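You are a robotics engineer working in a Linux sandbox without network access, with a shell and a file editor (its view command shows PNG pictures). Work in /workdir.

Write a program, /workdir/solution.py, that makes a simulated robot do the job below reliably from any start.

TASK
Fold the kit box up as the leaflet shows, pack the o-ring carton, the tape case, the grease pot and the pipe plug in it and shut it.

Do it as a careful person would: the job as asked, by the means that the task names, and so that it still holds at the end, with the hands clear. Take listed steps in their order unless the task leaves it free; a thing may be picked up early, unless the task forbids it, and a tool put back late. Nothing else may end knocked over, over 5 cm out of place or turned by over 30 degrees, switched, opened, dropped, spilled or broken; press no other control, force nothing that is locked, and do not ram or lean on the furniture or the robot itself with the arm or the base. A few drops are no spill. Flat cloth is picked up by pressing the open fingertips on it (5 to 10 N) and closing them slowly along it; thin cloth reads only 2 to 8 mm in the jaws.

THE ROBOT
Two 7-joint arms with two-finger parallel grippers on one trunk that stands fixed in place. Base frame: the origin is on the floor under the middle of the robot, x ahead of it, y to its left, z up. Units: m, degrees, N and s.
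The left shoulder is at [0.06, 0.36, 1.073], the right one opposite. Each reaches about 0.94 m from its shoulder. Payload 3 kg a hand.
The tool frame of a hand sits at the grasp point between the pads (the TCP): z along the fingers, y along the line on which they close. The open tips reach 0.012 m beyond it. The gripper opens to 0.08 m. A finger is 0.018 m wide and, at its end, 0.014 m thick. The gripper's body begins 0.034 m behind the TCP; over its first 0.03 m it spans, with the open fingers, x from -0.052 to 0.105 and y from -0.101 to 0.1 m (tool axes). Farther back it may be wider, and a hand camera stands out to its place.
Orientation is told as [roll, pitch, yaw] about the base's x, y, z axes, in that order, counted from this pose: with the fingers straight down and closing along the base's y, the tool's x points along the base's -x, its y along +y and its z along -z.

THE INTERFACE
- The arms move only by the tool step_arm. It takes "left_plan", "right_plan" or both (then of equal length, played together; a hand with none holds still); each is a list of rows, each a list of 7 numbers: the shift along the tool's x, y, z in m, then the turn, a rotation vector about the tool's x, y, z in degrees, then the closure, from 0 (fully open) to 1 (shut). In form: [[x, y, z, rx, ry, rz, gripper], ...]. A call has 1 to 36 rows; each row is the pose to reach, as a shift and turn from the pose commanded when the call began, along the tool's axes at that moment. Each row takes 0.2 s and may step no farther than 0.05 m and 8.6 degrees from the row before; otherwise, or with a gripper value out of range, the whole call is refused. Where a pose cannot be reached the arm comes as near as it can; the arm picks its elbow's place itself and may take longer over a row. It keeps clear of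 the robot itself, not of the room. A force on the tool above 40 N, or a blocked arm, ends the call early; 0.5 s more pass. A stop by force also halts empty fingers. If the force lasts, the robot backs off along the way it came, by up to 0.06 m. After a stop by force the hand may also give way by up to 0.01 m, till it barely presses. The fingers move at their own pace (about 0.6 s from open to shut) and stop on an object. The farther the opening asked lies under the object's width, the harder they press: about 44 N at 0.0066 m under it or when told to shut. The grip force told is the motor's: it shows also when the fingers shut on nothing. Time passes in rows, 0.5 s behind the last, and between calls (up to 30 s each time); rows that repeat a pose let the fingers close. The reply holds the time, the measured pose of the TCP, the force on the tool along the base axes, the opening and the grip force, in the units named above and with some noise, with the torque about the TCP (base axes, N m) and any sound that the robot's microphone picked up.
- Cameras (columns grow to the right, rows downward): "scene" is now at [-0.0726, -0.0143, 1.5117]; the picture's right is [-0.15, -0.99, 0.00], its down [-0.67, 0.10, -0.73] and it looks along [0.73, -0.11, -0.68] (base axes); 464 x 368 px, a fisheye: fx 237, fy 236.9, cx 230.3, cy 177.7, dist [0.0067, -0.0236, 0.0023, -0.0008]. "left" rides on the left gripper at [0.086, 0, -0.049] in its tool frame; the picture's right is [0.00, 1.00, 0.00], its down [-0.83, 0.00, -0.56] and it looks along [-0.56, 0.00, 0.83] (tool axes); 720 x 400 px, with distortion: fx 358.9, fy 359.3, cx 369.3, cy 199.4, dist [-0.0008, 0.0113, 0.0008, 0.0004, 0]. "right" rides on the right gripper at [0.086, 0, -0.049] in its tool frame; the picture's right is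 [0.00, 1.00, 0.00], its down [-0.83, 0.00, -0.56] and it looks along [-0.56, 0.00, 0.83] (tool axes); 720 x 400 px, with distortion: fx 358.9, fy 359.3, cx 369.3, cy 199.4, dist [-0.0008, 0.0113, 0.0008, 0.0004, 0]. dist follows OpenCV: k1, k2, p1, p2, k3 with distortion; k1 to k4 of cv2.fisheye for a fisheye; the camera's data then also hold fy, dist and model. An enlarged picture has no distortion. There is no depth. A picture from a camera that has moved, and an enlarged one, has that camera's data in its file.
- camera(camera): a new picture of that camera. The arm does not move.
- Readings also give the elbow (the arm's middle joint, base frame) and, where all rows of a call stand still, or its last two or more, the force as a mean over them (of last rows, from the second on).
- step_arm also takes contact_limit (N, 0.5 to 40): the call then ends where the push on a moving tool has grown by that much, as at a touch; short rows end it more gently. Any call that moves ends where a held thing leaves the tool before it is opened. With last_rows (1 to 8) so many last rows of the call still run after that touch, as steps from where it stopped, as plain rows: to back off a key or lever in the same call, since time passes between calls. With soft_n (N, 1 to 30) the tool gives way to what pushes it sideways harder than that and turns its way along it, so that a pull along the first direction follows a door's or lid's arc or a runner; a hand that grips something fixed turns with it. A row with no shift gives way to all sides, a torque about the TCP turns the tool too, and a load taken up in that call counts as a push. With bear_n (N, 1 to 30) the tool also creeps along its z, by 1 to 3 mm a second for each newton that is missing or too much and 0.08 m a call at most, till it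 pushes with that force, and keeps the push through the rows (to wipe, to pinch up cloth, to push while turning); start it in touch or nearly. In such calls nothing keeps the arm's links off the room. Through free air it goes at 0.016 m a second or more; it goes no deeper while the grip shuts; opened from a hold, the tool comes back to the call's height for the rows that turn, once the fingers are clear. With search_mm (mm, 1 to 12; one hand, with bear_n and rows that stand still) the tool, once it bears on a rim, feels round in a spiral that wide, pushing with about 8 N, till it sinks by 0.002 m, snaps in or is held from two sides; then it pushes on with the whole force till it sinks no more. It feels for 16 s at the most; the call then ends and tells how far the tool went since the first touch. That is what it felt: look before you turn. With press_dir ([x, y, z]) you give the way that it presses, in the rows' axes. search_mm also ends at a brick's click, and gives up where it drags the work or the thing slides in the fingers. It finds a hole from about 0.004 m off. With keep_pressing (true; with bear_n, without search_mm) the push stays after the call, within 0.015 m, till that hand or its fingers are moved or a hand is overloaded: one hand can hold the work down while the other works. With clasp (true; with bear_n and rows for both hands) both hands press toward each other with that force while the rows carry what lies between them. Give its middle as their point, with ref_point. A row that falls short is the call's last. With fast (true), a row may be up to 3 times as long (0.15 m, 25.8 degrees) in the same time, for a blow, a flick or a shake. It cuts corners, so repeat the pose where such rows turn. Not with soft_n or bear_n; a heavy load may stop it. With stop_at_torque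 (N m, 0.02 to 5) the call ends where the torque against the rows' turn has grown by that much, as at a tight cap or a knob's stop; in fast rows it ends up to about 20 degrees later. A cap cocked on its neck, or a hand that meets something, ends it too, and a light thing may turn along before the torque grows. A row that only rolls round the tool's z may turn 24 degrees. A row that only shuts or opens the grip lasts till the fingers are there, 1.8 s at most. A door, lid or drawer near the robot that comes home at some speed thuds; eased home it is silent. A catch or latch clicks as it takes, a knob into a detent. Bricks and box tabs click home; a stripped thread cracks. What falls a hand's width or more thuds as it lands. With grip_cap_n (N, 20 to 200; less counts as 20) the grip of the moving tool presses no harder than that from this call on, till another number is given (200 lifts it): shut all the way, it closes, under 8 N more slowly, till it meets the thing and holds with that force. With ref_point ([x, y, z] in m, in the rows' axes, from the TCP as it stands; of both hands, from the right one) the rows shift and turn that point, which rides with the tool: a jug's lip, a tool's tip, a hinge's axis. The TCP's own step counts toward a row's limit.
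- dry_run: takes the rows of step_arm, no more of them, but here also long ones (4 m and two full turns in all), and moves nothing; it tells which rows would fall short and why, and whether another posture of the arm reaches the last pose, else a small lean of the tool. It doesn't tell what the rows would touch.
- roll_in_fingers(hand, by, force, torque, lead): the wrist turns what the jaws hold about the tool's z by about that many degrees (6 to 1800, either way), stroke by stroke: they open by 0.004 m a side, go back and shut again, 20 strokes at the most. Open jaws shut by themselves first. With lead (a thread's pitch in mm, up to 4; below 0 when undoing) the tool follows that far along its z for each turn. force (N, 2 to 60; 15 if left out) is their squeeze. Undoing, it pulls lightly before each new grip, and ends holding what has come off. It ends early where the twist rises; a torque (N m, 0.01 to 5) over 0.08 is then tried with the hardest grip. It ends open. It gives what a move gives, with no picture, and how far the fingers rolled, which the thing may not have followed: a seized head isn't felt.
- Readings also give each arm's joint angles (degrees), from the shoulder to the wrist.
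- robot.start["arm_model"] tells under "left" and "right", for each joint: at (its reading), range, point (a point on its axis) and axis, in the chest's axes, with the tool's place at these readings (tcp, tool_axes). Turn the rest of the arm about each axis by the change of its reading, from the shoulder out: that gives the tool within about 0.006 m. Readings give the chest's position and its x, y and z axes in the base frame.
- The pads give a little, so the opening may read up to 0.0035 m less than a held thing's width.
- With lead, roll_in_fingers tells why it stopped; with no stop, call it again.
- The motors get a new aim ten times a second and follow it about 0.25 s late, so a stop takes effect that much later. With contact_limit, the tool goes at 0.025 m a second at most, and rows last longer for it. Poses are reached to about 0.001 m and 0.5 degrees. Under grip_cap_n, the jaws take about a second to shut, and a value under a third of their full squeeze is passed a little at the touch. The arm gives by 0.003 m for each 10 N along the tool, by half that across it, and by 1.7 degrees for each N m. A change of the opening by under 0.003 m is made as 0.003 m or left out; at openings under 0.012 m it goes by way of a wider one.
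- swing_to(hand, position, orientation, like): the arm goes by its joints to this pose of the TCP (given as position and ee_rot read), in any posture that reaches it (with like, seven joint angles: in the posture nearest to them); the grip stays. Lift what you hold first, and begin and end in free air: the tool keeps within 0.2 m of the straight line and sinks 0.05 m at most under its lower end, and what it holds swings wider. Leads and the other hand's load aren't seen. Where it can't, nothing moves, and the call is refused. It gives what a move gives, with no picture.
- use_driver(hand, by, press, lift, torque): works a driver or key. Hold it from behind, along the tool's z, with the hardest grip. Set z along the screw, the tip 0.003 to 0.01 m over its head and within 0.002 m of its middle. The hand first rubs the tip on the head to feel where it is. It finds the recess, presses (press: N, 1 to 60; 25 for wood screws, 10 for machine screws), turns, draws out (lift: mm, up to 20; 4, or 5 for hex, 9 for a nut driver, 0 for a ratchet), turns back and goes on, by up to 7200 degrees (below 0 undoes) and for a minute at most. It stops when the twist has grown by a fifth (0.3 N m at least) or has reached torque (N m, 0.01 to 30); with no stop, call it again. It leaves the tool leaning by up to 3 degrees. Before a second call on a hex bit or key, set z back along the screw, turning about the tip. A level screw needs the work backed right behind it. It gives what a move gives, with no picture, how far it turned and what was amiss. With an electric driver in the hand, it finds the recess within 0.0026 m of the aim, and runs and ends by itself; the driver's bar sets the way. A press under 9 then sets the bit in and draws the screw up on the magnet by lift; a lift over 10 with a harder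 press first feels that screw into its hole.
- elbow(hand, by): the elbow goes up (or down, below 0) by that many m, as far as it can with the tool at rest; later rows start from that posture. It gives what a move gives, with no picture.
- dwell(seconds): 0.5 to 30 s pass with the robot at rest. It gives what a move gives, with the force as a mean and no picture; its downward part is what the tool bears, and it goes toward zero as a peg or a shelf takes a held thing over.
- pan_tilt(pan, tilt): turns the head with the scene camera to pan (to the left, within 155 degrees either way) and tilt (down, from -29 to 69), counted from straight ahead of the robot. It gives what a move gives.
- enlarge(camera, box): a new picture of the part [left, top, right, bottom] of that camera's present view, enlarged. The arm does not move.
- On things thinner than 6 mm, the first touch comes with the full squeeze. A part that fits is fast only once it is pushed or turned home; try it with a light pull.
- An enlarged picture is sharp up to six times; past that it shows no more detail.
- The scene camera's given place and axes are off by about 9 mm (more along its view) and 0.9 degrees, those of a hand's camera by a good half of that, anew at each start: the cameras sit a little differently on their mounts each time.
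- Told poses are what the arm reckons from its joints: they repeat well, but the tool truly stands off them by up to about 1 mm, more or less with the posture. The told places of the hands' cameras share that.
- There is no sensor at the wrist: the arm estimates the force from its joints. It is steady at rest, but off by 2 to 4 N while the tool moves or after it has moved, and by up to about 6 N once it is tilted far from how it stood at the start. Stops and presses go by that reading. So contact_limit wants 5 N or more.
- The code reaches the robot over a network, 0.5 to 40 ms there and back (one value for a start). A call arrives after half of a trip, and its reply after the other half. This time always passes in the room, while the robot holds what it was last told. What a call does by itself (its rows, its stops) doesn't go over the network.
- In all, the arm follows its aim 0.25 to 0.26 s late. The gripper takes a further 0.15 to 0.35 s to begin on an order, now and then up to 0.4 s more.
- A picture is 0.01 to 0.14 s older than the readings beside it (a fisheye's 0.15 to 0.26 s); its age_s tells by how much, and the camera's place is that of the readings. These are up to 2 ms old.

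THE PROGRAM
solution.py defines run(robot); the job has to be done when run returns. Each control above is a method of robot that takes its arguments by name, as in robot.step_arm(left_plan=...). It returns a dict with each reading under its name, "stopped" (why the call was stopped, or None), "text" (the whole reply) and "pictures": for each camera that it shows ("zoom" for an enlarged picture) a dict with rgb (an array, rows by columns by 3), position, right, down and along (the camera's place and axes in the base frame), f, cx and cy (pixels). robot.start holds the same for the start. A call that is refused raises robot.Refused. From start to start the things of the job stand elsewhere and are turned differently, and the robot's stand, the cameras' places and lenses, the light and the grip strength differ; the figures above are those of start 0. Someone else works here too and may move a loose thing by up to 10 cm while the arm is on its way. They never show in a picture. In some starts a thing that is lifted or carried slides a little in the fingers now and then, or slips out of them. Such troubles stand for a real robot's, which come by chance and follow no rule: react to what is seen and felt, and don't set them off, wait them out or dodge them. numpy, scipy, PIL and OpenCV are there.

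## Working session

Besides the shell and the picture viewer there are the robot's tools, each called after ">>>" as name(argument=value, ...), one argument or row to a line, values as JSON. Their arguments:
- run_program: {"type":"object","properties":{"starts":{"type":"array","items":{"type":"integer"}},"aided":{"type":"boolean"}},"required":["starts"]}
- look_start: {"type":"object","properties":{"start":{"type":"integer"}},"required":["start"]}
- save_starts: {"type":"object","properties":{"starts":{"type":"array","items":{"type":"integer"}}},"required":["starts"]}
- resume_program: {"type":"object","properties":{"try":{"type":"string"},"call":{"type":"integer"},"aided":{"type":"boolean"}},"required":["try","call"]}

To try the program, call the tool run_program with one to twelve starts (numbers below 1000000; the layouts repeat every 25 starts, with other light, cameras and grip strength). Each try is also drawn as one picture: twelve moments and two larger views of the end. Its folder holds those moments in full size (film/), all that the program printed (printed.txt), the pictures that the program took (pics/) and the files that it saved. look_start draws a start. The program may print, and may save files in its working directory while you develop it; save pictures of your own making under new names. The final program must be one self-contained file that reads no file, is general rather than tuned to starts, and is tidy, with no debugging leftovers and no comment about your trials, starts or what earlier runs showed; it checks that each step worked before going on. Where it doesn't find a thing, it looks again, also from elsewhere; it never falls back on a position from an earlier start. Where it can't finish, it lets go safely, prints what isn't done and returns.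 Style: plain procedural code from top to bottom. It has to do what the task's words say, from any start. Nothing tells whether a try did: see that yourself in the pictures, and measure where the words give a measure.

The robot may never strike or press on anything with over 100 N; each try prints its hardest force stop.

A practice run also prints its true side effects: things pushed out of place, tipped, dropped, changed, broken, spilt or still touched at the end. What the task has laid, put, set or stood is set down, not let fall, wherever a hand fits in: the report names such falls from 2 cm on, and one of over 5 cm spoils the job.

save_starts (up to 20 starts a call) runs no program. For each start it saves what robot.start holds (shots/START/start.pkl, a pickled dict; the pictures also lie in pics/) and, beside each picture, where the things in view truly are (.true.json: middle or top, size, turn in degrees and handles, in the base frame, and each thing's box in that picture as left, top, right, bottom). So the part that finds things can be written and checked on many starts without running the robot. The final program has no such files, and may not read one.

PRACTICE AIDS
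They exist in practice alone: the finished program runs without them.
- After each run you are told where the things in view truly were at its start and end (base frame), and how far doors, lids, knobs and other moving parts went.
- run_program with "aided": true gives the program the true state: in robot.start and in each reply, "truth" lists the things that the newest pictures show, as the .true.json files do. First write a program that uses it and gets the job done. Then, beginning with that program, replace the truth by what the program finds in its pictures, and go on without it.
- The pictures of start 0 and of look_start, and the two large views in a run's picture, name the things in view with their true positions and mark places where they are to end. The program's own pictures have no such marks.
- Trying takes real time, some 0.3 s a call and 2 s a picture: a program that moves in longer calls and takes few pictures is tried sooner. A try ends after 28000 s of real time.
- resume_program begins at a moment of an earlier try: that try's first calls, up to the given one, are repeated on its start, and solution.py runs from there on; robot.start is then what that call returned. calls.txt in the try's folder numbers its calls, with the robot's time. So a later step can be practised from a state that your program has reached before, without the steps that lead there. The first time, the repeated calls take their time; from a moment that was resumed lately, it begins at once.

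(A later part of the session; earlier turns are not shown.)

```bash
cd /workdir && sed -n 900,1534p solution.py
```

```text
def fold_flap():
    """Raise the lid's flap to a little short of upright, so that it will bear on the front wall from inside."""
    fold = FOLDS["flap"]
    S["watched"] = [("flap", 0, 120)]
    hover(fold)
    if angle("flap") >= 72:
        return
    hold_down(fold, 27)
    pry(fold)
    S["angles"]["flap"] = 50
    go()
    S["frame"], _, S["angles"] = judge([photo("left")], S["frame"])
    need(angle("flap") > 25, "the flap did not come off the table")
    for a in np.linspace(72, 153, 10):
        to("left", flap_pose(a))
    stay("left", 6)
    for a in np.linspace(153, 72, 5)[1:]:
        to("left", flap_pose(a))
    shift("left", w=85)
    sync()
    shift("right", w=85)
    S["angles"]["flap"] = 78
    go()
    look()
    need(angle("flap") >= 56, "the flap does not stand")


# ---------------------------------------------------------------- ears

EARS = {"left front ear": (1, -1), "right front ear": (1, 1), "right back ear": (-1, 1), "left back ear": (-1, -1)}


def ear_pose(ear, a, back=0):
    """The right hand's outer finger behind an ear that stands at the angle a."""
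    su, sv = EARS[ear]
    along, normal = np.array([su * cos(a), -sv * sin(a)]), np.array([su * sin(a), sv * cos(a)])
    clear = 1.5 + 9 * abs(normal[0]) + 7 * abs(normal[1]) + back
    u, v = (73.2 * su, 86.5 * sv) + np.interp(a, [60, 120], [42, 36]) * along + clear * normal
    return pose((u, v - sv * 25), np.interp(a, [60, 115], [9, 28]), 180, gap=36)


def fold_ears():
    """Sweep each ear in, well past its place, while the left hand holds the lid down."""
    S["watched"] = [("left side", 60, 100), ("right side", 60, 100)] + [(ear, -44, 130) for ear in EARS]
    hold = pose((-235, 0), 0, 0)
    approach(hold, ear_pose("left front ear", -36, 8))
    press("left", hold, 19)
    sync()
    for ear in [ear for ear in EARS if angle(ear) < 66]:
        over("right", ear_pose(ear, -36, 8), 72)
        to("right", ear_pose(ear, -36, 8), 25)
        for a in np.linspace(-36, 170, 14):
            to("right", ear_pose(ear, a), 14)
        stay("right", 6)
        for a in (140, 110, 80):
            to("right", pose(ear_pose(ear, a, 4), 28, 180, gap=36), 30)
        shift("right", w=72, step=30)
        S["angles"][ear] = 86
    # The ears have pulled the side walls outward: nudge the left one back. The right one is pinched later.
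    over("right", pose((20, -90), 0, 180, gap=36), 72)
    shift("right", w=30, step=25)
    shift("right", (0, 22), step=8)
    stay("right", 3)
    shift("right", (0, -16), step=8)
    shift("right", w=72, step=30)
    sync()
    shift("left", w=85)
    to("right", pose((70, 0), 120, 180))
    go()
    call("elbow", hand="right", by=0.3)
    look()
    need(min(angle(ear) for ear in EARS) >= 66, "an ear is not folded in")


# ---------------------------------------------------------------- front wall

HALF_ROLLED = {"front wall": 50, "wall top": 50, "inner wall": 10}


def across_pose(x, w, lean, gap):
    """The right hand across the front wall, with the outer corner of its inner finger at x, w."""
    half = gap / 2 + 14
    return pose((x + half * cos(lean), -45), w - half * sin(lean), 90, (lean, 0), gap)


def raising_pose(a):
    """The shut right hand behind the far end of the front wall's three strips when they stand at the angle a."""
    lean = np.interp(a, [60, 90], [15, 0])
    x, w = (76.5, 1.5) + turned((103, -1.5), a) - turned((np.interp(a, [20, 50, 90], [16, 14, 11]), 0), max(a, 90 - lean))
    return across_pose(x, w, lean, 0)


def rolling_pose(a, gap):
    """The right hand's inner finger on the inner wall when that is rolled over by a from upright."""
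    x, w = (76.5, 1.5) + turned((48, 0), np.interp(a, [40, 70], [91, 87])) + turned((1.5, 46), a)
    return across_pose(x, w, 0, gap)


def pitching_pose(a, gap=0):
    """The left hand on the right side wall when the box is pitched by a about its back crease."""
    x, w = turned((41.5, 24), a)
    return pose((x - 76.5, 86.5), w, 0, (-10 - a, 0), gap)


def raise_front_wall():
    """The left hand pinches a side wall and pitches the box, so that the right one gets under the front wall's end."""
    waiting = across_pose(190, 18, 15, 0)
    around = pitching_pose(0, 44) + (0, 4, 0, 0, 0, 0, 0)
    approach(around, waiting)
    to("left", around, 25)
    to("right", waiting, 25)
    stay("left")
    to("left", pitching_pose(0))
    stay("left", 4)
    to("left", pitching_pose(8), turn=3)
    stay("left")
    go()
    need(opening("left") > 1.5, "the side wall is not in the fingers")
    to("right", raising_pose(21), 6)
    sync()
    to("left", pitching_pose(0), turn=3)
    for a in (23, 25, 28, *np.linspace(35, 90, 9)):
        to("right", raising_pose(a))
    S["angles"].update({"front wall": 85, "right side": 89, "left front ear": 89, "right front ear": 89})
    go()
    S["angles"] = judge([photo(hand) for hand in HANDS], S["frame"])[2]
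    need(angle("front wall") > 60 and opening("left") > 1.5, "the front wall did not come up")


def roll_front_wall():
    """Roll the inner wall over the ears till the right hand's fingers stand on either side of the double wall.
    A wall that has been rolled before stands less upright, and the fingers open wider for it."""
    gap = 60 if angle("wall top") else 36
    to("right", rolling_pose(24, gap))
    stay("right", 3)
    for a in np.linspace(24, 88, 7)[1:]:
        to("right", rolling_pose(a, gap))
    stay("right")
    for a in np.linspace(8, 45, 5):
        x, w = (72, 50) + turned((-25, 1.5), a)
        to("right", across_pose(x - 14, w, 0, gap))
    for narrower in range(gap - 6, 35, -6):
        to("right", across_pose(x - 14, w, 0, narrower))
    shift("right", w=7.5, step=5)
    stay("right")
    S["angles"].update(HALF_ROLLED)
    go()
    shift("left", gap=44)
    stay("left", 3)
    shift("left", w=90)
    to("left", pose((-150, 70), 100, 0))
    sync()


def seat_tabs():
    """Pinch the double wall shut and bear down on it till both tabs have clicked into the floor."""
    for attempt in range(7):
        to("right", pose((72.7, -45), 9.7, 90, gap=0))
        stay("right", 9)
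        go()
        need(opening("right") > 4.5, "the double wall is not in the fingers")
        if opening("right") > 10.5 and attempt < 4:
            shift("right", gap=opening("right") + 5)
            stay("right", 4)
            continue
        stay("right", 2)
        shift("right", w=-6.5, step=2.5)
        stay("right", 7)
        play(grip_cap_n=20)
        shift("right", w=2, step=5)
        shift("right", gap=14)
        stay("right", 4)
        shift("right", w=-5.5, step=2.5)
        stay("right", 2)
        play(grip_cap_n=200)
        if S["clicks"] >= 2:
            return
        depth = measured("right")[2]
        shift("right", w=9.7, step=5)
    need(depth < 6.2, "the tabs do not go into their slots")


def fold_front_wall():
    """Raise the front wall, roll it over and seat it; then slide the box forward, so that the lid lies on the table."""
    S["watched"] = [("front wall", 0, 100)]
    if angle("inner wall") < 45:
        raise_front_wall()
        roll_front_wall()
        seat_tabs()
        S["angles"].update({"front wall": 90, "wall top": 90, "inner wall": 90})
        shift("right", gap=30)
        stay("right", 3)
        shift("right", w=25, step=15)
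        shift("right", gap=0)
        stay("right", 5)
        slide_home()
        shift("right", gap=36)
        stay("right", 3)
        shift("right", w=85)
        go()
    look(["right"], HALF_ROLLED if S["clicks"] < 2 else None)
    need(angle("front wall") > 80, "the front wall sprang open")


# ---------------------------------------------------------------- back wall and lid

def lid_point(wall, total, radius=143):
    """Where a point of the lid's middle plane is when the back wall stands at wall and the lid at total from flat."""
    return np.array([-76.5 - 48 * cos(wall) - radius * cos(total), 1.5 + 48 * sin(wall) + radius * sin(total)])


def lid_pose(wall, total, radius, back=0):
    """The open left hand with the corner of one finger on the outside of the lid."""
    x, w = lid_point(wall, total, radius) - (1.5 * sin(total) + back, 1.5 * cos(total))
    return pose((x - 9 * cos(18), -110), w - 9 * sin(18), 0, (-18, 0))


def flap_grip(total, lean, gap=0, out=20):
    """The left hand on the flap when the lid stands at total from flat."""
    x, w = lid_point(total - min(total / 4, 7), total) + out * np.array([sin(lean), cos(lean)])
    return pose((x, 40), w, -90, (lean, 0), gap)


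def wall_grip(gap):
    return pose((45, -86.5), 26, 180, (23, 0), gap)


def pinch_wall():
    """Plan to take the left side wall in the right hand, and to bring the box back if it has left its working place."""
    to("right", wall_grip(36), 25)
    stay("right")
    to("right", wall_grip(0))
    stay("right", 6)
    if apart(S["frame"], home()) > 35:
        slide_home()
        sync()


def leave_wall():
    shift("right", gap=30)
    stay("right", 3)
    shift("right", (8, 0), 90, step=25)
    to("right", pose((70, 0), 120, 180))


def swing_lid(total, lean):
    """Plan one step of the lid's swing; the box slides back under a high lid to keep the arms apart."""
    slide = np.array([np.interp(total, [45, 88], [0, -60]), 0, 0, 0, 0, 0, 0])
    to("left", flap_grip(total, lean) + slide)
    to("right", wall_grip(0) + slide)
    sync()


def lift_lid():
    """Swing the lid upright by its flap, which starts the crease of the back wall."""
    start = angle("back wall") + angle("lid")
    lean = np.clip(start + angle("flap") - 90, -5, 30)
    to("left", flap_grip(start, lean, 44), 25)
    stay("left")
    to("left", flap_grip(start, lean))
    stay("left", 6)
    go()
    need(min(opening(hand) for hand in HANDS) > 1.5, "the flap or the side wall is not in the fingers")
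    for total in np.linspace(start, 88, 14)[1:]:
        swing_lid(total, np.clip(0.7 * total - 5, lean, 30))
    stay("left", 10)
    S["angles"].update({"back wall": 38, "lid": 6, "flap": 70})
    go()
    need(opening("left") > 1.5, "the flap slipped out of the fingers")
    for total in np.linspace(88, 45, 8)[1:]:
        swing_lid(total, np.interp(total, [45, 88], [20, 30]))
    to("left", flap_grip(45, 20, 40))
    stay("left", 4)
    to("left", flap_grip(45, 20, 40, 62), 20)


def get_behind_lid():
    """Plan to take the left hand round the open lid's end and under it."""
    if at("left")[2] > 100:
        to("left", pose((-285, -110), 195, 0))
        to("left", pose((-285, -110), 20, 0, (-5, 0)), 35)


def fold_back_wall():
    """While the right hand holds a side wall, the left one lifts the lid and then pushes the back wall upright."""
    S["watched"] = [("back wall", 0, 100), ("lid", 0, 100)]
    start = angle("back wall") + angle("lid")
    approach(flap_grip(start, -5, 44, 85), wall_grip(36))
    pinch_wall()
    if angle("back wall") + angle("lid") < 30:
        lift_lid()
    get_behind_lid()
    for total in np.linspace(30, 90, 9):
        lean, below = np.interp(total, [30, 70], [8, 18]), np.interp(total, [30, 90], [78, 100])
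        x, w = lid_point(total * 0.9, total)
        x += (below - 33 * sin(lean)) * sin(lean) / cos(lean) - 33 * cos(lean)
        to("left", pose((x, -110), w - below, 0, (-lean, 0)), 22)
    for wall in (80, 86, 92):
        to("left", lid_pose(wall, np.interp(wall, [74, 92], [92, 120]), 42), 12)
    stay("left", 10)
    to("left", lid_pose(50, 80, 45, 8), 10)
    shift("left", (-90, 0), step=25)
    sync()
    leave_wall()
    S["angles"].update({"back wall": 41, "lid": 11, "flap": 68})
    go()
    look()
    need(angle("back wall") + angle("lid") > 30, "the back wall fell flat again")
    S["watched"] = []


def closing_pose(total):
    return lid_pose(90, total, np.interp(total, [120, 160], [42, 85]))


def shut():
    """The left hand swings the lid over while the right one backs the box and then tucks the flap in."""
    to("right", pose((70, 0), 120, 180))
    go()
    usual_posture("right")
    need(look(["right"]) < 20, "the box has moved")
    S["watched"] = [("back wall", 30, 100), ("lid", 0, 100)]
    get_behind_lid()
    for u, w, step in ((100, 70, 25), (100, 38, 25), (88, 38, 5)):
        to("right", pose((u, -110), w, 180, (20, 0)), step)
    sync()
    to("left", lid_pose(50, 80, 45, 8), 20)
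    for wall in np.linspace(50, 92, 7)[1:]:
        to("left", lid_pose(wall, np.interp(wall, [42, 92], [90, 120]), 40))
    for total in np.linspace(125, 160, 8):
        to("left", closing_pose(total), 8)
    go()
    to("right", pose((125, -110), 38, 180, (20, 0)), 15)
    to("right", pose((125, 10), 57, 180, (8, 0)), 30)
    to("right", pose((76, 10), 57, 180, (8, 0)), 7)
    stay("right")
    sync()
    to("left", closing_pose(169), 3)
    stay("left", 2)
    go()
    to("right", pose((112, 10), 65, 180, (8, 0)), 12)
    sync()
    to("right", pose((160, 10), 100, 180, (8, 0)), 15)
    to("left", closing_pose(184), 3)
    stay("left", 20)
    go()
    shift("left", w=60, step=3)
    shift("left", (-60, 0), 85, step=20)
    to("left", pose((-170, 0), 130, 0))
    sync()
    to("right", pose((130, 0), 100, 180))
    S["angles"].update({"back wall": 87, "lid": 91, "flap": 88})
    go()
    look(HANDS, {"back wall": 52, "lid": 42, "flap": 68})
    need(angle("back wall") + angle("lid") >= 174, "the lid sprang open")


# ---------------------------------------------------------------- packing

def stretch(p):
    """How far the right wrist lies from its shoulder in a pose of the base frame."""
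    tcp, axes = tool(p)
    x, y, z = (RIGHT_SHOULDER - 1000 * tcp) @ axes
    return np.hypot(np.hypot(x, y) - 88, z + 210)


def grip_pose(place, yaw, gap):
    """The right hand round a thing, in the base frame, leaning back as far as the arm's reach asks for."""
    back = turned((1, 0), yaw)
    poses = [pose(place - 6.5 * sin(lean) * back, 11 + 6 * sin(lean), yaw, lean * back, gap) for lean in range(45)]
    return min(poses, key=lambda p: max(stretch(p), 702))


def outside(places):
    """How far places lie outside the middle line of the box's walls; below 0 within it."""
    u, v = turned(places - S["frame"][:2], -S["frame"][2]).T
    return np.maximum(abs(u + 2) - 74.5, abs(v) - 86.5)


def hindrance(p, name):
    """How near (mm under a margin) the low parts of the hand come to the other things and the box's walls."""
    tcp, axes = tool(p)
    parts = [(x, side * (p[6] / 2 + thick), z) for x in (-9, 9) for side in (-1, 1) for thick, z in ((14, 12), (14, -6), (24, -26))]
    parts += [(x, y, z) for x, z in ((-52, -34), (-38, -34), (-52, -50)) for y in (-15, 0, 15)]
    parts = 1000 * tcp + parts @ axes.T
    low, middling = (parts[parts[:, 2] < TABLE + height, :2] for height in (31, 53))
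    margins = [thing.size[0] / 2 + 6 - np.linalg.norm(low - thing.place, axis=1).min()
               for other, thing in S["things"].items() if other != name]
    margins.append(6 - np.min(outside(middling) * np.sign(outside(p[:2]))))
    return np.maximum(margins, 0).sum()


def plan_grip(name):
    """The best way to take a thing: the hand's pose (base frame), and the thing's size between the jaws and across."""
    thing = S["things"][name]
    length, width = thing.size[:2]
    easiest = bearing(thing.place) - 8 if outside(thing.place) > 0 else S["frame"][2] + 180
    ways = [(easiest + off, 0, width, length) for off in range(-48, 21, 4)]
    if length > width:
        ways = [(easiest + (thing.turn + quarter + askew - easiest + 152) % 180 - 152, abs(askew) + quarter / 15, *sizes)
                for quarter, sizes in ((0, (width, length)), (90, (length, width))) for askew in range(-24, 25, 8)]
    plans = []
    for yaw, awkward, between, across in ways:
        for tight in (0, 12):
            p = grip_pose(thing.place, yaw, min(between + (32 if thing.roll else 22) + awkward - tight, 80))
            cost = awkward + tight + 10 * max(stretch(p) - 704, 0) + 5 * hindrance(p, name)
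            cost += (abs(yaw - easiest) + np.hypot(*p[4:6])) / 5 + 100 * (yaw < easiest - 68)
            plans.append((cost, p, between, across))
    return min(plans, key=lambda plan: plan[0])[1:]


def spot(picture, name, near, radius, tumbled=False):
    """Note where a picture shows a thing; tells whether it does. In the box the walls may hide some of it."""
    fit, place, turn, roll = find_thing(picture, name, near, radius, tumbled)
    if fit < 0.5 or fit < 0.68 and outside(place) > 0:
        return False
    if fit < 0.85 and any(np.linalg.norm(place - thing.place) < 24 for other, thing in S["things"].items() if other != name):
        return False
    S["things"][name] = SimpleNamespace(place=place, turn=turn, roll=roll, size=thing_size(name, roll))
    return True


def seen_in_box(name):
    """Look into the box, if need be from several places; tells whether the thing lies in it."""
    for uv in ((20, 0), (-10, -35), (-10, 35)):
        over("right", pose(uv, 150, 180))
        go()
        if spot(photo("right"), name, S["frame"][:2], 110, S["attempt"] > 0):
            return outside(S["things"][name].place) < 0
    return False


def seek(name):
    """Look for a thing where it was last seen or on the tray, then round about, toward the box and in it."""
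    first = before_box(280) if S["tray"] is None else S["tray"]
    if name in S["things"]:
        first = S["things"].pop(name).place
    if outside(first) < 0 and seen_in_box(name):
        return
    around = [first + turned((110, 0), a) for a in range(0, 360, 90)]
    for place in [first, *around, before_box(140), before_box(280), before_box(60, 160)]:
        over("right", viewing_pose(place))
        go()
        picture = photo("right")
        for other in THINGS:
            if other not in S["packed"]:
                spot(picture, other, place, 220, other == name and S["attempt"] > 0)
        if name in S["things"]:
            return
    need(seen_in_box(name), f"the {name} was not found")


def back_from(grip, height):
    """The pose this far back from a grip, in the box's frame."""
    return to_frame(grip + (*grip[4:6] * height / 70, height, 0, 0, 0, 0))


def aim_at(name):
    """Hover over a thing and look, till it stays where it is; gives the plan to take it. A thing in the box, or one
    that does not show from so near, is looked at from higher up."""
    for _ in range(4):
        grip, place = plan_grip(name)[0], S["things"][name].place
        over("right", back_from(grip, 70))
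        go()
        if outside(place) < 0 or not spot(photo("right"), name, place, 130, S["attempt"] > 0):
            seek(name)
        if np.linalg.norm(S["things"][name].place - place) < 8:
            return plan_grip(name)
    raise Trouble(f"the {name} keeps moving")


def pick(name, grip, between):
    """Feel down round a thing and close on it gently."""
    over("right", back_from(grip, 70))
    to("right", back_from(grip, S["things"][name].size[2] + 2), 20)
    go()
    to("right", to_frame(grip), 5)
    play(contact_limit=12)
    need(measured("right")[2] < grip[2] + 5, f"the fingers do not get round the {name}")
    shift("right", gap=0)
    stay("right", 8)
    go(grip_cap_n=20)
    need(abs(opening("right") - between) < 6, f"the {name} is not in the fingers")
    S["taken_at"] = grip


def hanging_pose(uv, height, grip, across, tilt):
    """The upright hand with the thing tilted by tilt and its low edge this high over where it lies at uv in the box."""
    held = np.array([-across / 2, grip[2] + 6.5 * cos(np.hypot(*grip[4:6])) - 3.5])
    u, w = turned(held, -tilt) + (across / 2, 3 - 6.5 + height)
    return pose(np.add(uv, (u, 0)), w, 180, gap=0)


def carry(name, between):
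    """Run the planned rows with a thing in the right hand; if it is lost, note where and let the fingers settle."""
    ran = play()
    if abs(opening("right") - between) > 6:
        S["things"][name].place = measured("right")[:2]
        call("dwell", seconds=1.5)
        raise Trouble(f"the {name} slipped out of the fingers")
    need(ran, f"the way of the {name} is blocked")


def move_in(name, grip, between, across):
    """Carry a thing low to the box, over the front wall and down to its place. Taken with a leaning hand it hangs
    tilted, and comes level as it is set down."""
    u, v = THINGS[name][3]
    tilt = np.hypot(*grip[4:6])
    hang = (grip, across, tilt)
    shift("right", w=grip[2] + 32, step=15)
    if outside(grip[:2]) > 0:
        if outside(grip[:2]) > 100:
            to("right", hanging_pose((140 + across / 2, v), 32, *hang))
        else:
            shift("right", w=grip[2] + 62, step=15)
        to("right", hanging_pose((100 + across / 2, v), 60, *hang), 25)
        carry(name, between)
        look(least=0.2)
        to("right", hanging_pose((max(u, 52 - across), v), 60, *hang), 25)
    to("right", hanging_pose((u, v), 32, *hang), 20)
    to("right", hanging_pose((u, v), 10, *hang), 12)
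    carry(name, between)
    for a in np.linspace(tilt, 0, 2 + int(tilt / 8)):
        to("right", hanging_pose((u, v), -2, grip, across, a), 3)
    play(contact_limit=10 + tilt / 3)
    S["taken_at"] = None
    shift("right", gap=between + 8)
    stay("right", 4)
    shift("right", w=90, step=25)
    go(grip_cap_n=200)


def pack(name):
    """Put a thing in its place in the box. One that has fallen in stays where the fingers cannot get round it."""
    if S["attempt"] or name not in S["things"]:
        seek(name)
    grip, between, across = aim_at(name)
    if outside(grip[:2]) > 0 or hindrance(grip, name) < 8 and S["attempt"] < 3:
        pick(name, grip, between)
        move_in(name, grip, between, across)
    need(seen_in_box(name), f"the {name} is not in the box")
    S["packed"].append(name)


# ---------------------------------------------------------------- the job

def let_go():
    """Put back what is carried, open both hands a little and take them up."""
    S["queue"] = {hand: [] for hand in HANDS}
    if S["taken_at"] is not None and opening("right") > 20:
        place = to_frame(np.append(S["taken_at"][:6], 0))
        over("right", place, 90)
        shift("right", w=place[2] + 15, step=20)
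        play()
        to("right", place, 3)
        play(contact_limit=10)
    S["taken_at"] = None
    for hand in HANDS:
        shift(hand, gap=min(opening(hand) + 14, 80))
        stay(hand, 4)
        shift(hand, w=max(at(hand)[2], 100), step=15)
    play(grip_cap_n=200)


def take_stock():
    """Look the box over from high above, and bring it back if it has left its working place.
    The hands draw apart one at a time, since the left wrist may lie under the right forearm."""
    for hand in HANDS:
        shift(hand, w=210)
    play()
    for hand, u in (("right", 190), ("left", -200)):
        shift(hand, w=210)
        shift(hand, (u - at(hand)[0], 0))
        play()
    to("left", pose((-200, 0), 210, 0))
    to("right", pose((70, 0), 210, 180))
    go()
    for hand in HANDS:
        usual_posture(hand)
    look()
    if angle("back wall") + angle("lid") < 10 and apart(S["frame"], home()) > 25:
        drag()
    elif angle("lid") < 30 and apart(S["frame"], home()) > 50:
        over("right", wall_grip(36))
        pinch_wall()
        leave_wall()
        go()
        look()


def persist(step, *arguments):
    """Try a step up to five times, letting go and looking the box over after each failure."""
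    for attempt in range(5):
        S["attempt"] = attempt
        try:
            if attempt and S["corner"] is not None:
                take_stock()
            return step(*arguments)
        except (Trouble, ValueError) as trouble:
            complaint = str(trouble)
            let_go()
    raise Trouble(complaint)


STEPS = [
    ("find the blank", find_blank),
    ("measure its place", survey),
    ("slide it into reach", drag),
    ("fold up the right side wall", fold_panel, "right side"),
    ("fold up the left side wall", fold_panel, "left side"),
    ("fold in the ears", fold_ears),
    ("roll the front wall over them", fold_front_wall),
    ("fold up the lid's right wing", fold_panel, "right wing"),
    ("fold up the lid's left wing", fold_panel, "left wing"),
    ("fold up the lid's flap", fold_flap),
    ("fold up the back wall", fold_back_wall),
    *[("pack the " + name, pack, name) for name in THINGS],
    ("shut the lid", shut),
]


def run(robot):
    cameras = ("scene", *HANDS)
    S.update(robot=robot, reply=robot.start, queue={hand: [] for hand in HANDS}, frame=np.zeros(3), angles={}, watched=[],
             mount={c: np.zeros(6) for c in cameras}, white={c: np.ones(3) for c in cameras},
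             corner=None, tray=None, clicks=0, things={}, packed=[], taken_at=None)
    S["aim"] = {hand: measured(hand) for hand in HANDS}
    for k, (_, step, *arguments) in enumerate(STEPS):
        try:
            persist(step, *arguments)
        except Trouble as trouble:
            print(f"Stopped, since {trouble}. Not done: {'; '.join(later[0] for later in STEPS[k:])}.")
            return
    print("The box is folded, packed and shut.")
```

>>> run_program(
  starts=[448,449,450,451,452,453,454,455,456,457,458,459],
  aided=false,
)

```text
start 448: the program ran to its end; ended at 392 s after 167 calls; force stops 0; side effects: none; picture: runs/074_start448/film.png
truly, at the start (base frame, m): kit box middle [0.614, 0.039, 0.761], turned 30.0 degrees; o-ring carton middle [0.829, -0.319, 0.775], turned 122.0 degrees; kit box inside top [0.613, 0.04, 0.763], turned 30.0 degrees; tape case middle [0.782, -0.239, 0.774], turned 122.0 degrees; grease pot middle [0.9, -0.275, 0.775], turned 122.0 degrees; pipe plug middle [0.852, -0.196, 0.775], turned 137.0 degrees; clear check valve middle [0.724, 0.228, 0.791], turned 21.0 degrees; outlet union nut middle [0.746, 0.171, 0.791], turned 21.0 degrees; outlet tailpiece middle [0.753, 0.154, 0.791], turned -159.0 degrees; kit box right back ear middle [0.66, 0.18, 0.761], turned to -0.0 degrees (shut 90.0, open 0.0); inlet union nut middle [0.702, 0.286, 0.791], turned -159.0 degrees; inlet tailpiece middle [0.696, 0.303, 0.791], turned 21.0 degrees; kit box right side middle [0.71, 0.094, 0.761], turned to -0.0 degrees (shut 90.0, open 0.0); kit box right lid wing middle [0.602, 0.261, 0.761], turned to 0.0 degrees (shut 90.0, open 0.0); kit box back wall middle [0.564, 0.126, 0.761], turned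 to 0.0 degrees (shut 90.0, open 0.0); kit box lid middle [0.516, 0.209, 0.761], turned to -0.0 degrees (shut 90.0, open 0.0)
truly, at the end (base frame, m): kit box middle [0.62, -0.065, 0.761], turned 44.0 degrees; kit box wall top middle [0.672, -0.117, 0.81], turned to 89.2 degrees (shut 90.0, open 0.0); kit box front wall middle [0.674, -0.12, 0.786], turned to 89.4 degrees (shut 90.0, open 0.0); kit box lid flap middle [0.666, -0.111, 0.789], turned to 86.7 degrees (shut 90.0, open 0.0); kit box lid middle [0.615, -0.059, 0.809], turned to 93.0 degrees (shut 90.0, open 0.0); kit box back wall middle [0.566, -0.009, 0.786], turned to 87.4 degrees (shut 90.0, open 0.0); kit box left lid wing middle [0.56, -0.118, 0.791], turned to 95.9 degrees (shut 90.0, open 0.0); kit box right lid wing middle [0.675, -0.005, 0.791], turned to 93.9 degrees (shut 90.0, open 0.0); kit box left side middle [0.558, -0.125, 0.786], turned to 90.0 degrees (shut 90.0, open 0.0); kit box right side middle [0.682, -0.004, 0.786], turned to 89.6 degrees (shut 90.0, open 0.0); green goods tray middle [0.841, -0.258, 0.766], turned 122.0 degrees; blue parts tray middle [0.948, -0.078, 0.77], turned -43.0 degrees; outlet tailpiece middle [0.753, 0.154, 0.791], turned -159.0 degrees; outlet union nut middle [0.746, 0.171, 0.791], turned 21.0 degrees; clear check valve middle [0.724, 0.228, 0.791], turned 21.0 degrees; inlet union nut middle [0.702, 0.286, 0.791], turned -159.0 degrees
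truly, parts that move: kit box right back ear turns from 90 (shut) to 0 (open) degrees: -0 at the start, -28.8 to 89.4 on the way, 89.4 at the end; kit box right side turns from 90 (shut) to 0 (open) degrees: -0 at the start, -0 to 143.9 on the way, 89.6 at the end; kit box right lid wing turns from 90 (shut) to 0 (open) degrees: 0 at the start, 0 to 163.6 on the way, 93.9 at the end; kit box back wall turns from 90 (shut) to 0 (open) degrees: 0 at the start, -0.3 to 90.5 on the way, 87.4 at the end; kit box lid turns from 90 (shut) to 0 (open) degrees: -0 at the start, -0 to 93 on the way, 93 at the end; kit box front wall turns from 90 (shut) to 0 (open) degrees: 0 at the start, 0 to 90.5 on the way, 89.4 at the end; kit box wall top turns from 90 (shut) to 0 (open) degrees: 0 at the start, 0 to 97.8 on the way, 89.2 at the end; kit box inner wall turns from 90 (shut) to 0 (open) degrees: 0 at the start, 0 to 108.7 on the way, 89.9 at the end
The box is folded, packed and shut.

start 449: the program ran to its end; ended at 391 s after 171 calls; force stops 0; side effects: none; picture: runs/074_start449/film.png
truly, at the start (base frame, m): kit box middle [0.61, 0.013, 0.761], turned 54.0 degrees; o-ring carton middle [0.857, -0.186, 0.775], turned -47.0 degrees; kit box inside top [0.609, 0.013, 0.763], turned 54.0 degrees; tape case middle [0.918, -0.256, 0.774], turned -47.0 degrees; grease pot middle [0.795, -0.242, 0.775], turned -47.0 degrees; pipe plug middle [0.858, -0.311, 0.775], turned -32.0 degrees; kit box back wall middle [0.528, 0.071, 0.761], turned to 0.0 degrees (shut 90.0, open 0.0); kit box lid middle [0.451, 0.127, 0.761], turned to -0.0 degrees (shut 90.0, open 0.0); kit box right lid wing middle [0.507, 0.21, 0.761], turned to 0.0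 degrees (shut 90.0, open 0.0); kit box right back ear middle [0.593, 0.161, 0.761], turned to -0.0 degrees (shut 90.0, open 0.0); kit box left lid wing middle [0.39, 0.048, 0.761], turned to 0.0 degrees (shut 90.0, open 0.0); kit box lid flap middle [0.377, 0.18, 0.761], turned to 0.0 degrees (shut 90.0, open 0.0); kit box left back ear middle [0.464, -0.019, 0.761], turned to -0.0 degrees (shut 90.0, open 0.0); kit box left front ear middle [0.629, -0.137, 0.761], turned to 0.0 degrees (shut 90.0, open 0.0); kit box right side middle [0.675, 0.102, 0.761], turned to -0.0 degrees (shut 90.0, open 0.0); kit box left side middle [0.545, -0.077, 0.761], turned to -0.0 degrees (shut 90.0, open 0.0)
truly, at the end (base frame, m): kit box middle [0.619, -0.063, 0.761], turned 46.0 degrees; kit box wall top middle [0.672, -0.114, 0.81], turned to 88.7 degrees (shut 90.0, open 0.0); kit box front wall middle [0.674, -0.116, 0.786], turned to 89.4 degrees (shut 90.0, open 0.0); kit box inner wall middle [0.669, -0.111, 0.786], turned to 90.4 degrees (shut 90.0, open 0.0); kit box lid middle [0.615, -0.059, 0.806], turned to 93.3 degrees (shut 90.0, open 0.0); kit box back wall middle [0.563, -0.01, 0.786], turned to 89.3 degrees (shut 90.0, open 0.0); kit box left lid wing middle [0.561, -0.118, 0.788], turned to 96.4 degrees (shut 90.0, open 0.0); kit box left side middle [0.559, -0.126, 0.786], turned to 89.9 degrees (shut 90.0, open 0.0); kit box right lid wing middle [0.672, -0.003, 0.788], turned to 93.9 degrees (shut 90.0, open 0.0); kit box right side middle [0.679, -0.001, 0.786], turned to 89.5 degrees (shut 90.0, open 0.0); green goods tray middle [0.857, -0.247, 0.766], turned -47.0 degrees; blue parts tray middle [0.948, -0.077, 0.77], turned -43.0 degrees; outlet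 tailpiece middle [0.753, 0.154, 0.791], turned -159.0 degrees; outlet union nut middle [0.746, 0.172, 0.791], turned 21.0 degrees; clear check valve middle [0.724, 0.229, 0.791], turned 21.0 degrees; wooden dowel middle [1.061, -0.035, 0.764], turned -39.0 degrees
truly, parts that move: kit box back wall turns from 90 (shut) to 0 (open) degrees: 0 at the start, -0.3 to 90.5 on the way, 89.3 at the end; kit box lid turns from 90 (shut) to 0 (open) degrees: -0 at the start, -0 to 93.3 on the way, 93.3 at the end; kit box right lid wing turns from 90 (shut) to 0 (open) degrees: 0 at the start, 0 to 163.9 on the way, 93.9 at the end; kit box right back ear turns from 90 (shut) to 0 (open) degrees: -0 at the start, -29.1 to 89.5 on the way, 89.5 at the end; kit box left lid wing turns from 90 (shut) to 0 (open) degrees: 0 at the start, 0 to 164.3 on the way, 96.4 at the end; kit box lid flap turns from 90 (shut) to 0 (open) degrees: 0 at the start, 0 to 96.7 on the way, 86.7 at the end; kit box left back ear turns from 90 (shut) to 0 (open) degrees: -0 at the start, -32.4 to 90.1 on the way, 89.5 at the end; kit box left front ear turns from 90 (shut) to 0 (open) degrees: 0 at the start, -32.4 to 89.6 on the way, 89.6 at the end
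The box is folded, packed and shut.

start 450: the program ran to its end; ended at 392 s after 167 calls; force stops 0; side effects: none; picture: runs/074_start450/film.png
truly, at the start (base frame, m): kit box middle [0.645, -0.037, 0.761], turned 68.0 degrees; o-ring carton middle [0.872, -0.245, 0.775], turned -32.0 degrees; kit box inside top [0.644, -0.037, 0.763], turned 68.0 degrees; tape case middle [0.95, -0.295, 0.774], turned -32.0 degrees; grease pot middle [0.827, -0.316, 0.775], turned -32.0 degrees; kit box right back ear middle [0.594, 0.103, 0.761], turned to -0.0 degrees (shut 90.0, open 0.0); outlet union nut middle [0.746, 0.171, 0.791], turned 21.0 degrees; outlet tailpiece middle [0.753, 0.154, 0.791], turned -159.0 degrees; clear check valve middle [0.724, 0.228, 0.791], turned 21.0 degrees; kit box right side middle [0.687, 0.065, 0.761], turned to -0.0 degrees (shut 90.0, open 0.0); kit box right lid wing middle [0.498, 0.13, 0.761], turned to 0.0 degrees (shut 90.0, open 0.0); inlet union nut middle [0.702, 0.286, 0.791], turned -159.0 degrees; inlet tailpiece middle [0.696, 0.303, 0.791], turned 21.0 degrees; kit box back wall middle [0.552, 0.0, 0.761], turned to 0.0 degrees (shut 90.0, open 0.0); kit box lid middle [0.463, 0.036, 0.761], turned to -0.0 degrees (shut 90.0, open 0.0); kit box right front ear middle [0.782, 0.027, 0.761], turned to -0.0 degrees (shut 90.0, open 0.0)
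truly, at the end (base frame, m): kit box middle [0.628, -0.061, 0.761], turned 45.0 degrees; kit box wall top middle [0.68, -0.113, 0.81], turned to 88.9 degrees (shut 90.0, open 0.0); kit box front wall middle [0.682, -0.116, 0.786], turned to 89.4 degrees (shut 90.0, open 0.0); kit box lid flap middle [0.674, -0.107, 0.792], turned to 87.7 degrees (shut 90.0, open 0.0); kit box lid middle [0.623, -0.056, 0.811], turned to 91.8 degrees (shut 90.0, open 0.0); kit box back wall middle [0.573, -0.007, 0.786], turned to 87.3 degrees (shut 90.0, open 0.0); kit box left lid wing middle [0.569, -0.115, 0.792], turned to 97.1 degrees (shut 90.0, open 0.0); kit box right lid wing middle [0.682, -0.001, 0.792], turned to 93.8 degrees (shut 90.0, open 0.0); kit box left side middle [0.567, -0.123, 0.786], turned to 89.8 degrees (shut 90.0, open 0.0); kit box right side middle [0.689, 0.0, 0.786], turned to 89.5 degrees (shut 90.0, open 0.0); green goods tray middle [0.888, -0.304, 0.766], turned -32.0 degrees; blue parts tray middle [0.948, -0.078, 0.77], turned -43.0 degrees; outlet tailpiece middle [0.753, 0.154, 0.791], turned -159.0 degrees; outlet union nut middle [0.746, 0.171, 0.791], turned 21.0 degrees; clear check valve middle [0.724, 0.228, 0.791], turned 21.0 degrees; inlet union nut middle [0.702, 0.286, 0.791], turned -159.0 degrees
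truly, parts that move: kit box right back ear turns from 90 (shut) to 0 (open) degrees: -0 at the start, -28.3 to 89.4 on the way, 89.4 at the end; kit box right side turns from 90 (shut) to 0 (open) degrees: -0 at the start, -0 to 143.3 on the way, 89.5 at the end; kit box right lid wing turns from 90 (shut) to 0 (open) degrees: 0 at the start, 0 to 163.9 on the way, 93.8 at the end; kit box back wall turns from 90 (shut) to 0 (open) degrees: 0 at the start, -0.4 to 90.5 on the way, 87.3 at the end; kit box lid turns from 90 (shut) to 0 (open) degrees: -0 at the start, -0.1 to 92.1 on the way, 91.8 at the end; kit box right front ear turns from 90 (shut) to 0 (open) degrees: -0 at the start, -30.4 to 89.6 on the way, 89.6 at the end; kit box front wall turns from 90 (shut) to 0 (open) degrees: 0 at the start, 0 to 90 on the way, 89.4 at the end; kit box wall top turns from 90 (shut) to 0 (open) degrees: 0 at the start, 0 to 97.6 on the way, 88.9 at the end
The box is folded, packed and shut.

start 451: the program ran to its end; ended at 388 s after 171 calls; force stops 1, the hardest at 40 N; side effects: none; picture: runs/074_start451/film.png
truly, at the start (base frame, m): kit box middle [0.565, -0.074, 0.761], turned 28.0 degrees; o-ring carton middle [0.835, -0.327, 0.775], turned -38.0 degrees; kit box inside top [0.564, -0.072, 0.763], turned 28.0 degrees; tape case middle [0.907, -0.386, 0.774], turned -38.0 degrees; grease pot middle [0.783, -0.393, 0.775], turned -38.0 degrees; pipe plug middle [0.856, -0.451, 0.775], turned -23.0 degrees; kit box left lid wing middle [0.384, 0.056, 0.761], turned to 0.0 degrees (shut 90.0, open 0.0); kit box left back ear middle [0.421, -0.036, 0.761], turned to -0.0 degrees (shut 90.0, open 0.0); kit box lid middle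 [0.474, 0.1, 0.761], turned to -0.0 degrees (shut 90.0, open 0.0); kit box left front ear middle [0.515, -0.216, 0.761], turned to 0.0 degrees (shut 90.0, open 0.0); kit box back wall middle [0.518, 0.016, 0.761], turned to 0.0 degrees (shut 90.0, open 0.0); kit box lid flap middle [0.432, 0.181, 0.761], turned to 0.0 degrees (shut 90.0, open 0.0); kit box left side middle [0.467, -0.125, 0.761], turned to -0.0 degrees (shut 90.0, open 0.0); kit box right lid wing middle [0.561, 0.149, 0.761], turned to 0.0 degrees (shut 90.0, open 0.0); kit box inner wall middle [0.637, -0.211, 0.761], turned to 0.0 degrees (shut 90.0, open 0.0); kit box right back ear middle [0.616, 0.066, 0.761], turned to -0.0 degrees (shut 90.0, open 0.0)
truly, at the end (base frame, m): kit box middle [0.583, -0.169, 0.761], turned 46.0 degrees; kit box wall top middle [0.636, -0.22, 0.81], turned to 88.8 degrees (shut 90.0, open 0.0); kit box front wall middle [0.639, -0.222, 0.786], turned to 89.4 degrees (shut 90.0, open 0.0); kit box lid middle [0.578, -0.164, 0.808], turned to 93.9 degrees (shut 90.0, open 0.0); kit box back wall middle [0.527, -0.116, 0.786], turned to 87.5 degrees (shut 90.0, open 0.0); kit box left lid wing middle [0.525, -0.224, 0.79], turned to 95.4 degrees (shut 90.0, open 0.0); kit box left side middle [0.524, -0.232, 0.786], turned to 90.0 degrees (shut 90.0, open 0.0); kit box right lid wing middle [0.635, -0.107, 0.789], turned to 94.1 degrees (shut 90.0, open 0.0); kit box right side middle [0.643, -0.106, 0.786], turned to 89.6 degrees (shut 90.0, open 0.0); green goods tray middle [0.844, -0.388, 0.766], turned -38.0 degrees; blue parts tray middle [0.912, -0.183, 0.77], turned -43.0 degrees; outlet tailpiece middle [0.717, 0.048, 0.791], turned -159.0 degrees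; outlet union nut middle [0.711, 0.066, 0.791], turned 21.0 degrees; clear check valve middle [0.689, 0.123, 0.791], turned 21.0 degrees; inlet union nut middle [0.667, 0.18, 0.791], turned -159.0 degrees; inlet tailpiece middle [0.66, 0.197, 0.791], turned 21.0 degrees
truly, parts that move: kit box left lid wing turns from 90 (shut) to 0 (open) degrees: 0 at the start, 0 to 164.2 on the way, 95.4 at the end; kit box left back ear turns from 90 (shut) to 0 (open) degrees: -0 at the start, -30.8 to 90 on the way, 89.4 at the end; kit box lid turns from 90 (shut) to 0 (open) degrees: -0 at the start, -0 to 93.9 on the way, 93.9 at the end; kit box left front ear turns from 90 (shut) to 0 (open) degrees: 0 at the start, -29.8 to 89.9 on the way, 89.6 at the end; kit box back wall turns from 90 (shut) to 0 (open) degrees: 0 at the start, -0.2 to 90.5 on the way, 87.5 at the end; kit box lid flap turns from 90 (shut) to 0 (open) degrees: 0 at the start, 0 to 95.8 on the way, 85.8 at the end; kit box left side turns from 90 (shut) to 0 (open) degrees: -0 at the start, -0 to 148.3 on the way, 90 at the end; kit box right lid wing turns from 90 (shut) to 0 (open) degrees: 0 at the start, 0 to 164.8 on the way, 94.1 at the end
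The box is folded, packed and shut.

start 452: the program ran to its end; ended at 507 s after 241 calls; force stops 3, the hardest at 40 N; side effects: none; picture: runs/074_start452/film.png
truly, at the start (base frame, m): kit box middle [0.641, 0.007, 0.761], turned 54.0 degrees; o-ring carton middle [0.866, -0.232, 0.775], turned -43.0 degrees; kit box inside top [0.639, 0.008, 0.763], turned 54.0 degrees; tape case middle [0.934, -0.296, 0.774], turned -43.0 degrees; grease pot middle [0.81, -0.294, 0.775], turned -43.0 degrees; pipe plug middle [0.878, -0.357, 0.775], turned -28.0 degrees; clear check valve middle [0.724, 0.229, 0.791], turned 21.0 degrees; outlet union nut middle [0.746, 0.172, 0.791], turned 21.0 degrees; kit box right back ear middle [0.624, 0.155, 0.761], turned to -0.0 degrees (shut 90.0, open 0.0); outlet tailpiece middle [0.753, 0.154, 0.791], turned -159.0 degrees; inlet union nut middle [0.702, 0.286, 0.791], turned -159.0 degrees; kit box right lid wing middle [0.538, 0.205, 0.761], turned to 0.0 degrees (shut 90.0, open 0.0); inlet tailpiece middle [0.695, 0.303, 0.791], turned 21.0 degrees; kit box right side middle [0.706, 0.096, 0.761], turned to -0.0 degrees (shut 90.0, open 0.0); kit box back wall middle [0.559, 0.066, 0.761], turned to 0.0 degrees (shut 90.0, open 0.0); kit box lid middle [0.482, 0.122, 0.761], turned to -0.0 degrees (shut 90.0, open 0.0)
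truly, at the end (base frame, m): kit box middle [0.622, -0.066, 0.761], turned 45.0 degrees; kit box wall top middle [0.674, -0.117, 0.81], turned to 88.9 degrees (shut 90.0, open 0.0); kit box front wall middle [0.677, -0.119, 0.786], turned to 89.4 degrees (shut 90.0, open 0.0); kit box lid flap middle [0.669, -0.111, 0.792], turned to 87.8 degrees (shut 90.0, open 0.0); kit box back wall middle [0.567, -0.011, 0.786], turned to 87.3 degrees (shut 90.0, open 0.0); kit box lid middle [0.617, -0.061, 0.811], turned to 91.7 degrees (shut 90.0, open 0.0); kit box left lid wing middle [0.563, -0.12, 0.793], turned to 95.1 degrees (shut 90.0, open 0.0); kit box right lid wing middle [0.676, -0.006, 0.793], turned to 95.4 degrees (shut 90.0, open 0.0); kit box left side middle [0.561, -0.127, 0.786], turned to 89.8 degrees (shut 90.0, open 0.0); kit box right side middle [0.683, -0.004, 0.786], turned to 89.5 degrees (shut 90.0, open 0.0); green goods tray middle [0.872, -0.293, 0.766], turned -43.0 degrees; blue parts tray middle [0.948, -0.077, 0.77], turned -43.0 degrees; outlet tailpiece middle [0.753, 0.154, 0.791], turned -159.0 degrees; outlet union nut middle [0.746, 0.172, 0.791], turned 21.0 degrees; clear check valve middle [0.724, 0.229, 0.791], turned 21.0 degrees; inlet union nut middle [0.702, 0.286, 0.791], turned -159.0 degrees
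truly, parts that move: kit box right back ear turns from 90 (shut) to 0 (open) degrees: -0 at the start, -29.3 to 89.4 on the way, 89.4 at the end; kit box right lid wing turns from 90 (shut) to 0 (open) degrees: 0 at the start, 0 to 164.6 on the way, 95.4 at the end; kit box right side turns from 90 (shut) to 0 (open) degrees: -0 at the start, -0 to 145.2 on the way, 89.5 at the end; kit box back wall turns from 90 (shut) to 0 (open) degrees: 0 at the start, -0.3 to 90.5 on the way, 87.3 at the end; kit box lid turns from 90 (shut) to 0 (open) degrees: -0 at the start, -0 to 92.1 on the way, 91.7 at the end; kit box front wall turns from 90 (shut) to 0 (open) degrees: 0 at the start, 0 to 90.4 on the way, 89.4 at the end; kit box wall top turns from 90 (shut) to 0 (open) degrees: 0 at the start, 0 to 97.6 on the way, 88.9 at the end; kit box inner wall turns from 90 (shut) to 0 (open) degrees: 0 at the start, 0 to 108.6 on the way, 90.2 at the end
The box is folded, packed and shut.

start 453: the program ran to its end; ended at 417 s after 187 calls; force stops 0; side effects: none; picture: runs/074_start453/film.png
truly, at the start (base frame, m): kit box middle [0.546, -0.146, 0.761], turned 71.0 degrees; o-ring carton middle [0.79, -0.375, 0.775], turned -46.0 degrees; kit box inside top [0.545, -0.146, 0.763], turned 71.0 degrees; tape case middle [0.853, -0.443, 0.774], turned -46.0 degrees; grease pot middle [0.73, -0.433, 0.775], turned -46.0 degrees; pipe plug middle [0.794, -0.5, 0.775], turned -31.0 degrees; outlet union nut middle [0.675, 0.03, 0.791], turned 21.0 degrees; outlet tailpiece middle [0.682, 0.013, 0.791], turned -159.0 degrees; clear check valve middle [0.653, 0.087, 0.791], turned 21.0 degrees; inlet union nut middle [0.631, 0.144,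 0.791], turned -159.0 degrees; inlet tailpiece middle [0.625, 0.162, 0.791], turned 21.0 degrees; kit box right side middle [0.582, -0.041, 0.761], turned to -0.0 degrees (shut 90.0, open 0.0); kit box right front ear middle [0.679, -0.075, 0.761], turned to -0.0 degrees (shut 90.0, open 0.0); box leaflet middle [0.79, 0.262, 0.893], turned -46.0 degrees; kit box right back ear middle [0.487, -0.009, 0.761], turned to -0.0 degrees (shut 90.0, open 0.0); red desk sign middle [0.902, 0.012, 0.807], turned -61.0 degrees
truly, at the end (base frame, m): kit box middle [0.545, -0.205, 0.761], turned 46.0 degrees; kit box wall top middle [0.598, -0.256, 0.81], turned to 89.4 degrees (shut 90.0, open 0.0); kit box front wall middle [0.6, -0.258, 0.786], turned to 89.4 degrees (shut 90.0, open 0.0); kit box lid flap middle [0.592, -0.25, 0.792], turned to 87.7 degrees (shut 90.0, open 0.0); kit box lid middle [0.54, -0.2, 0.811], turned to 91.8 degrees (shut 90.0, open 0.0); kit box back wall middle [0.489, -0.151, 0.786], turned to 87.3 degrees (shut 90.0, open 0.0); kit box left lid wing middle [0.487, -0.26, 0.792], turned to 96.6 degrees (shut 90.0, open 0.0); kit box right lid wing middle [0.598, -0.144, 0.792], turned to 94.2 degrees (shut 90.0, open 0.0); kit box left side middle [0.485, -0.268, 0.786], turned to 90.0 degrees (shut 90.0, open 0.0); kit box right side middle [0.605, -0.142, 0.786], turned to 89.5 degrees (shut 90.0, open 0.0); green goods tray middle [0.791, -0.437, 0.766], turned -46.0 degrees; outlet tailpiece middle [0.682, 0.013, 0.791], turned -159.0 degrees; outlet union nut middle [0.675, 0.03, 0.791], turned 21.0 degrees; clear check valve middle [0.653, 0.087, 0.791], turned 21.0 degrees; inlet union nut middle [0.631, 0.144, 0.791], turned -159.0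 degrees; inlet tailpiece middle [0.625, 0.162, 0.791], turned 21.0 degrees
truly, parts that move: kit box right side turns from 90 (shut) to 0 (open) degrees: -0 at the start, -0 to 144.9 on the way, 89.5 at the end; kit box right front ear turns from 90 (shut) to 0 (open) degrees: -0 at the start, -31.6 to 90.2 on the way, 89.6 at the end; kit box right back ear turns from 90 (shut) to 0 (open) degrees: -0 at the start, -29.1 to 89.4 on the way, 89.4 at the end; kit box lid turns from 90 (shut) to 0 (open) degrees: -0 at the start, -0 to 92.1 on the way, 91.8 at the end; kit box front wall turns from 90 (shut) to 0 (open) degrees: 0 at the start, 0 to 90.4 on the way, 89.4 at the end; kit box wall top turns from 90 (shut) to 0 (open) degrees: 0 at the start, 0 to 97.8 on the way, 89.4 at the end; kit box lid flap turns from 90 (shut) to 0 (open) degrees: 0 at the start, 0 to 97 on the way, 87.7 at the end; kit box left lid wing turns from 90 (shut) to 0 (open) degrees: 0 at the start, 0 to 165.5 on the way, 96.6 at the end
The box is folded, packed and shut.

start 454: the program ran to its end; ended at 382 s after 163 calls; force stops 0; side effects: none; picture: runs/074_start454/film.png
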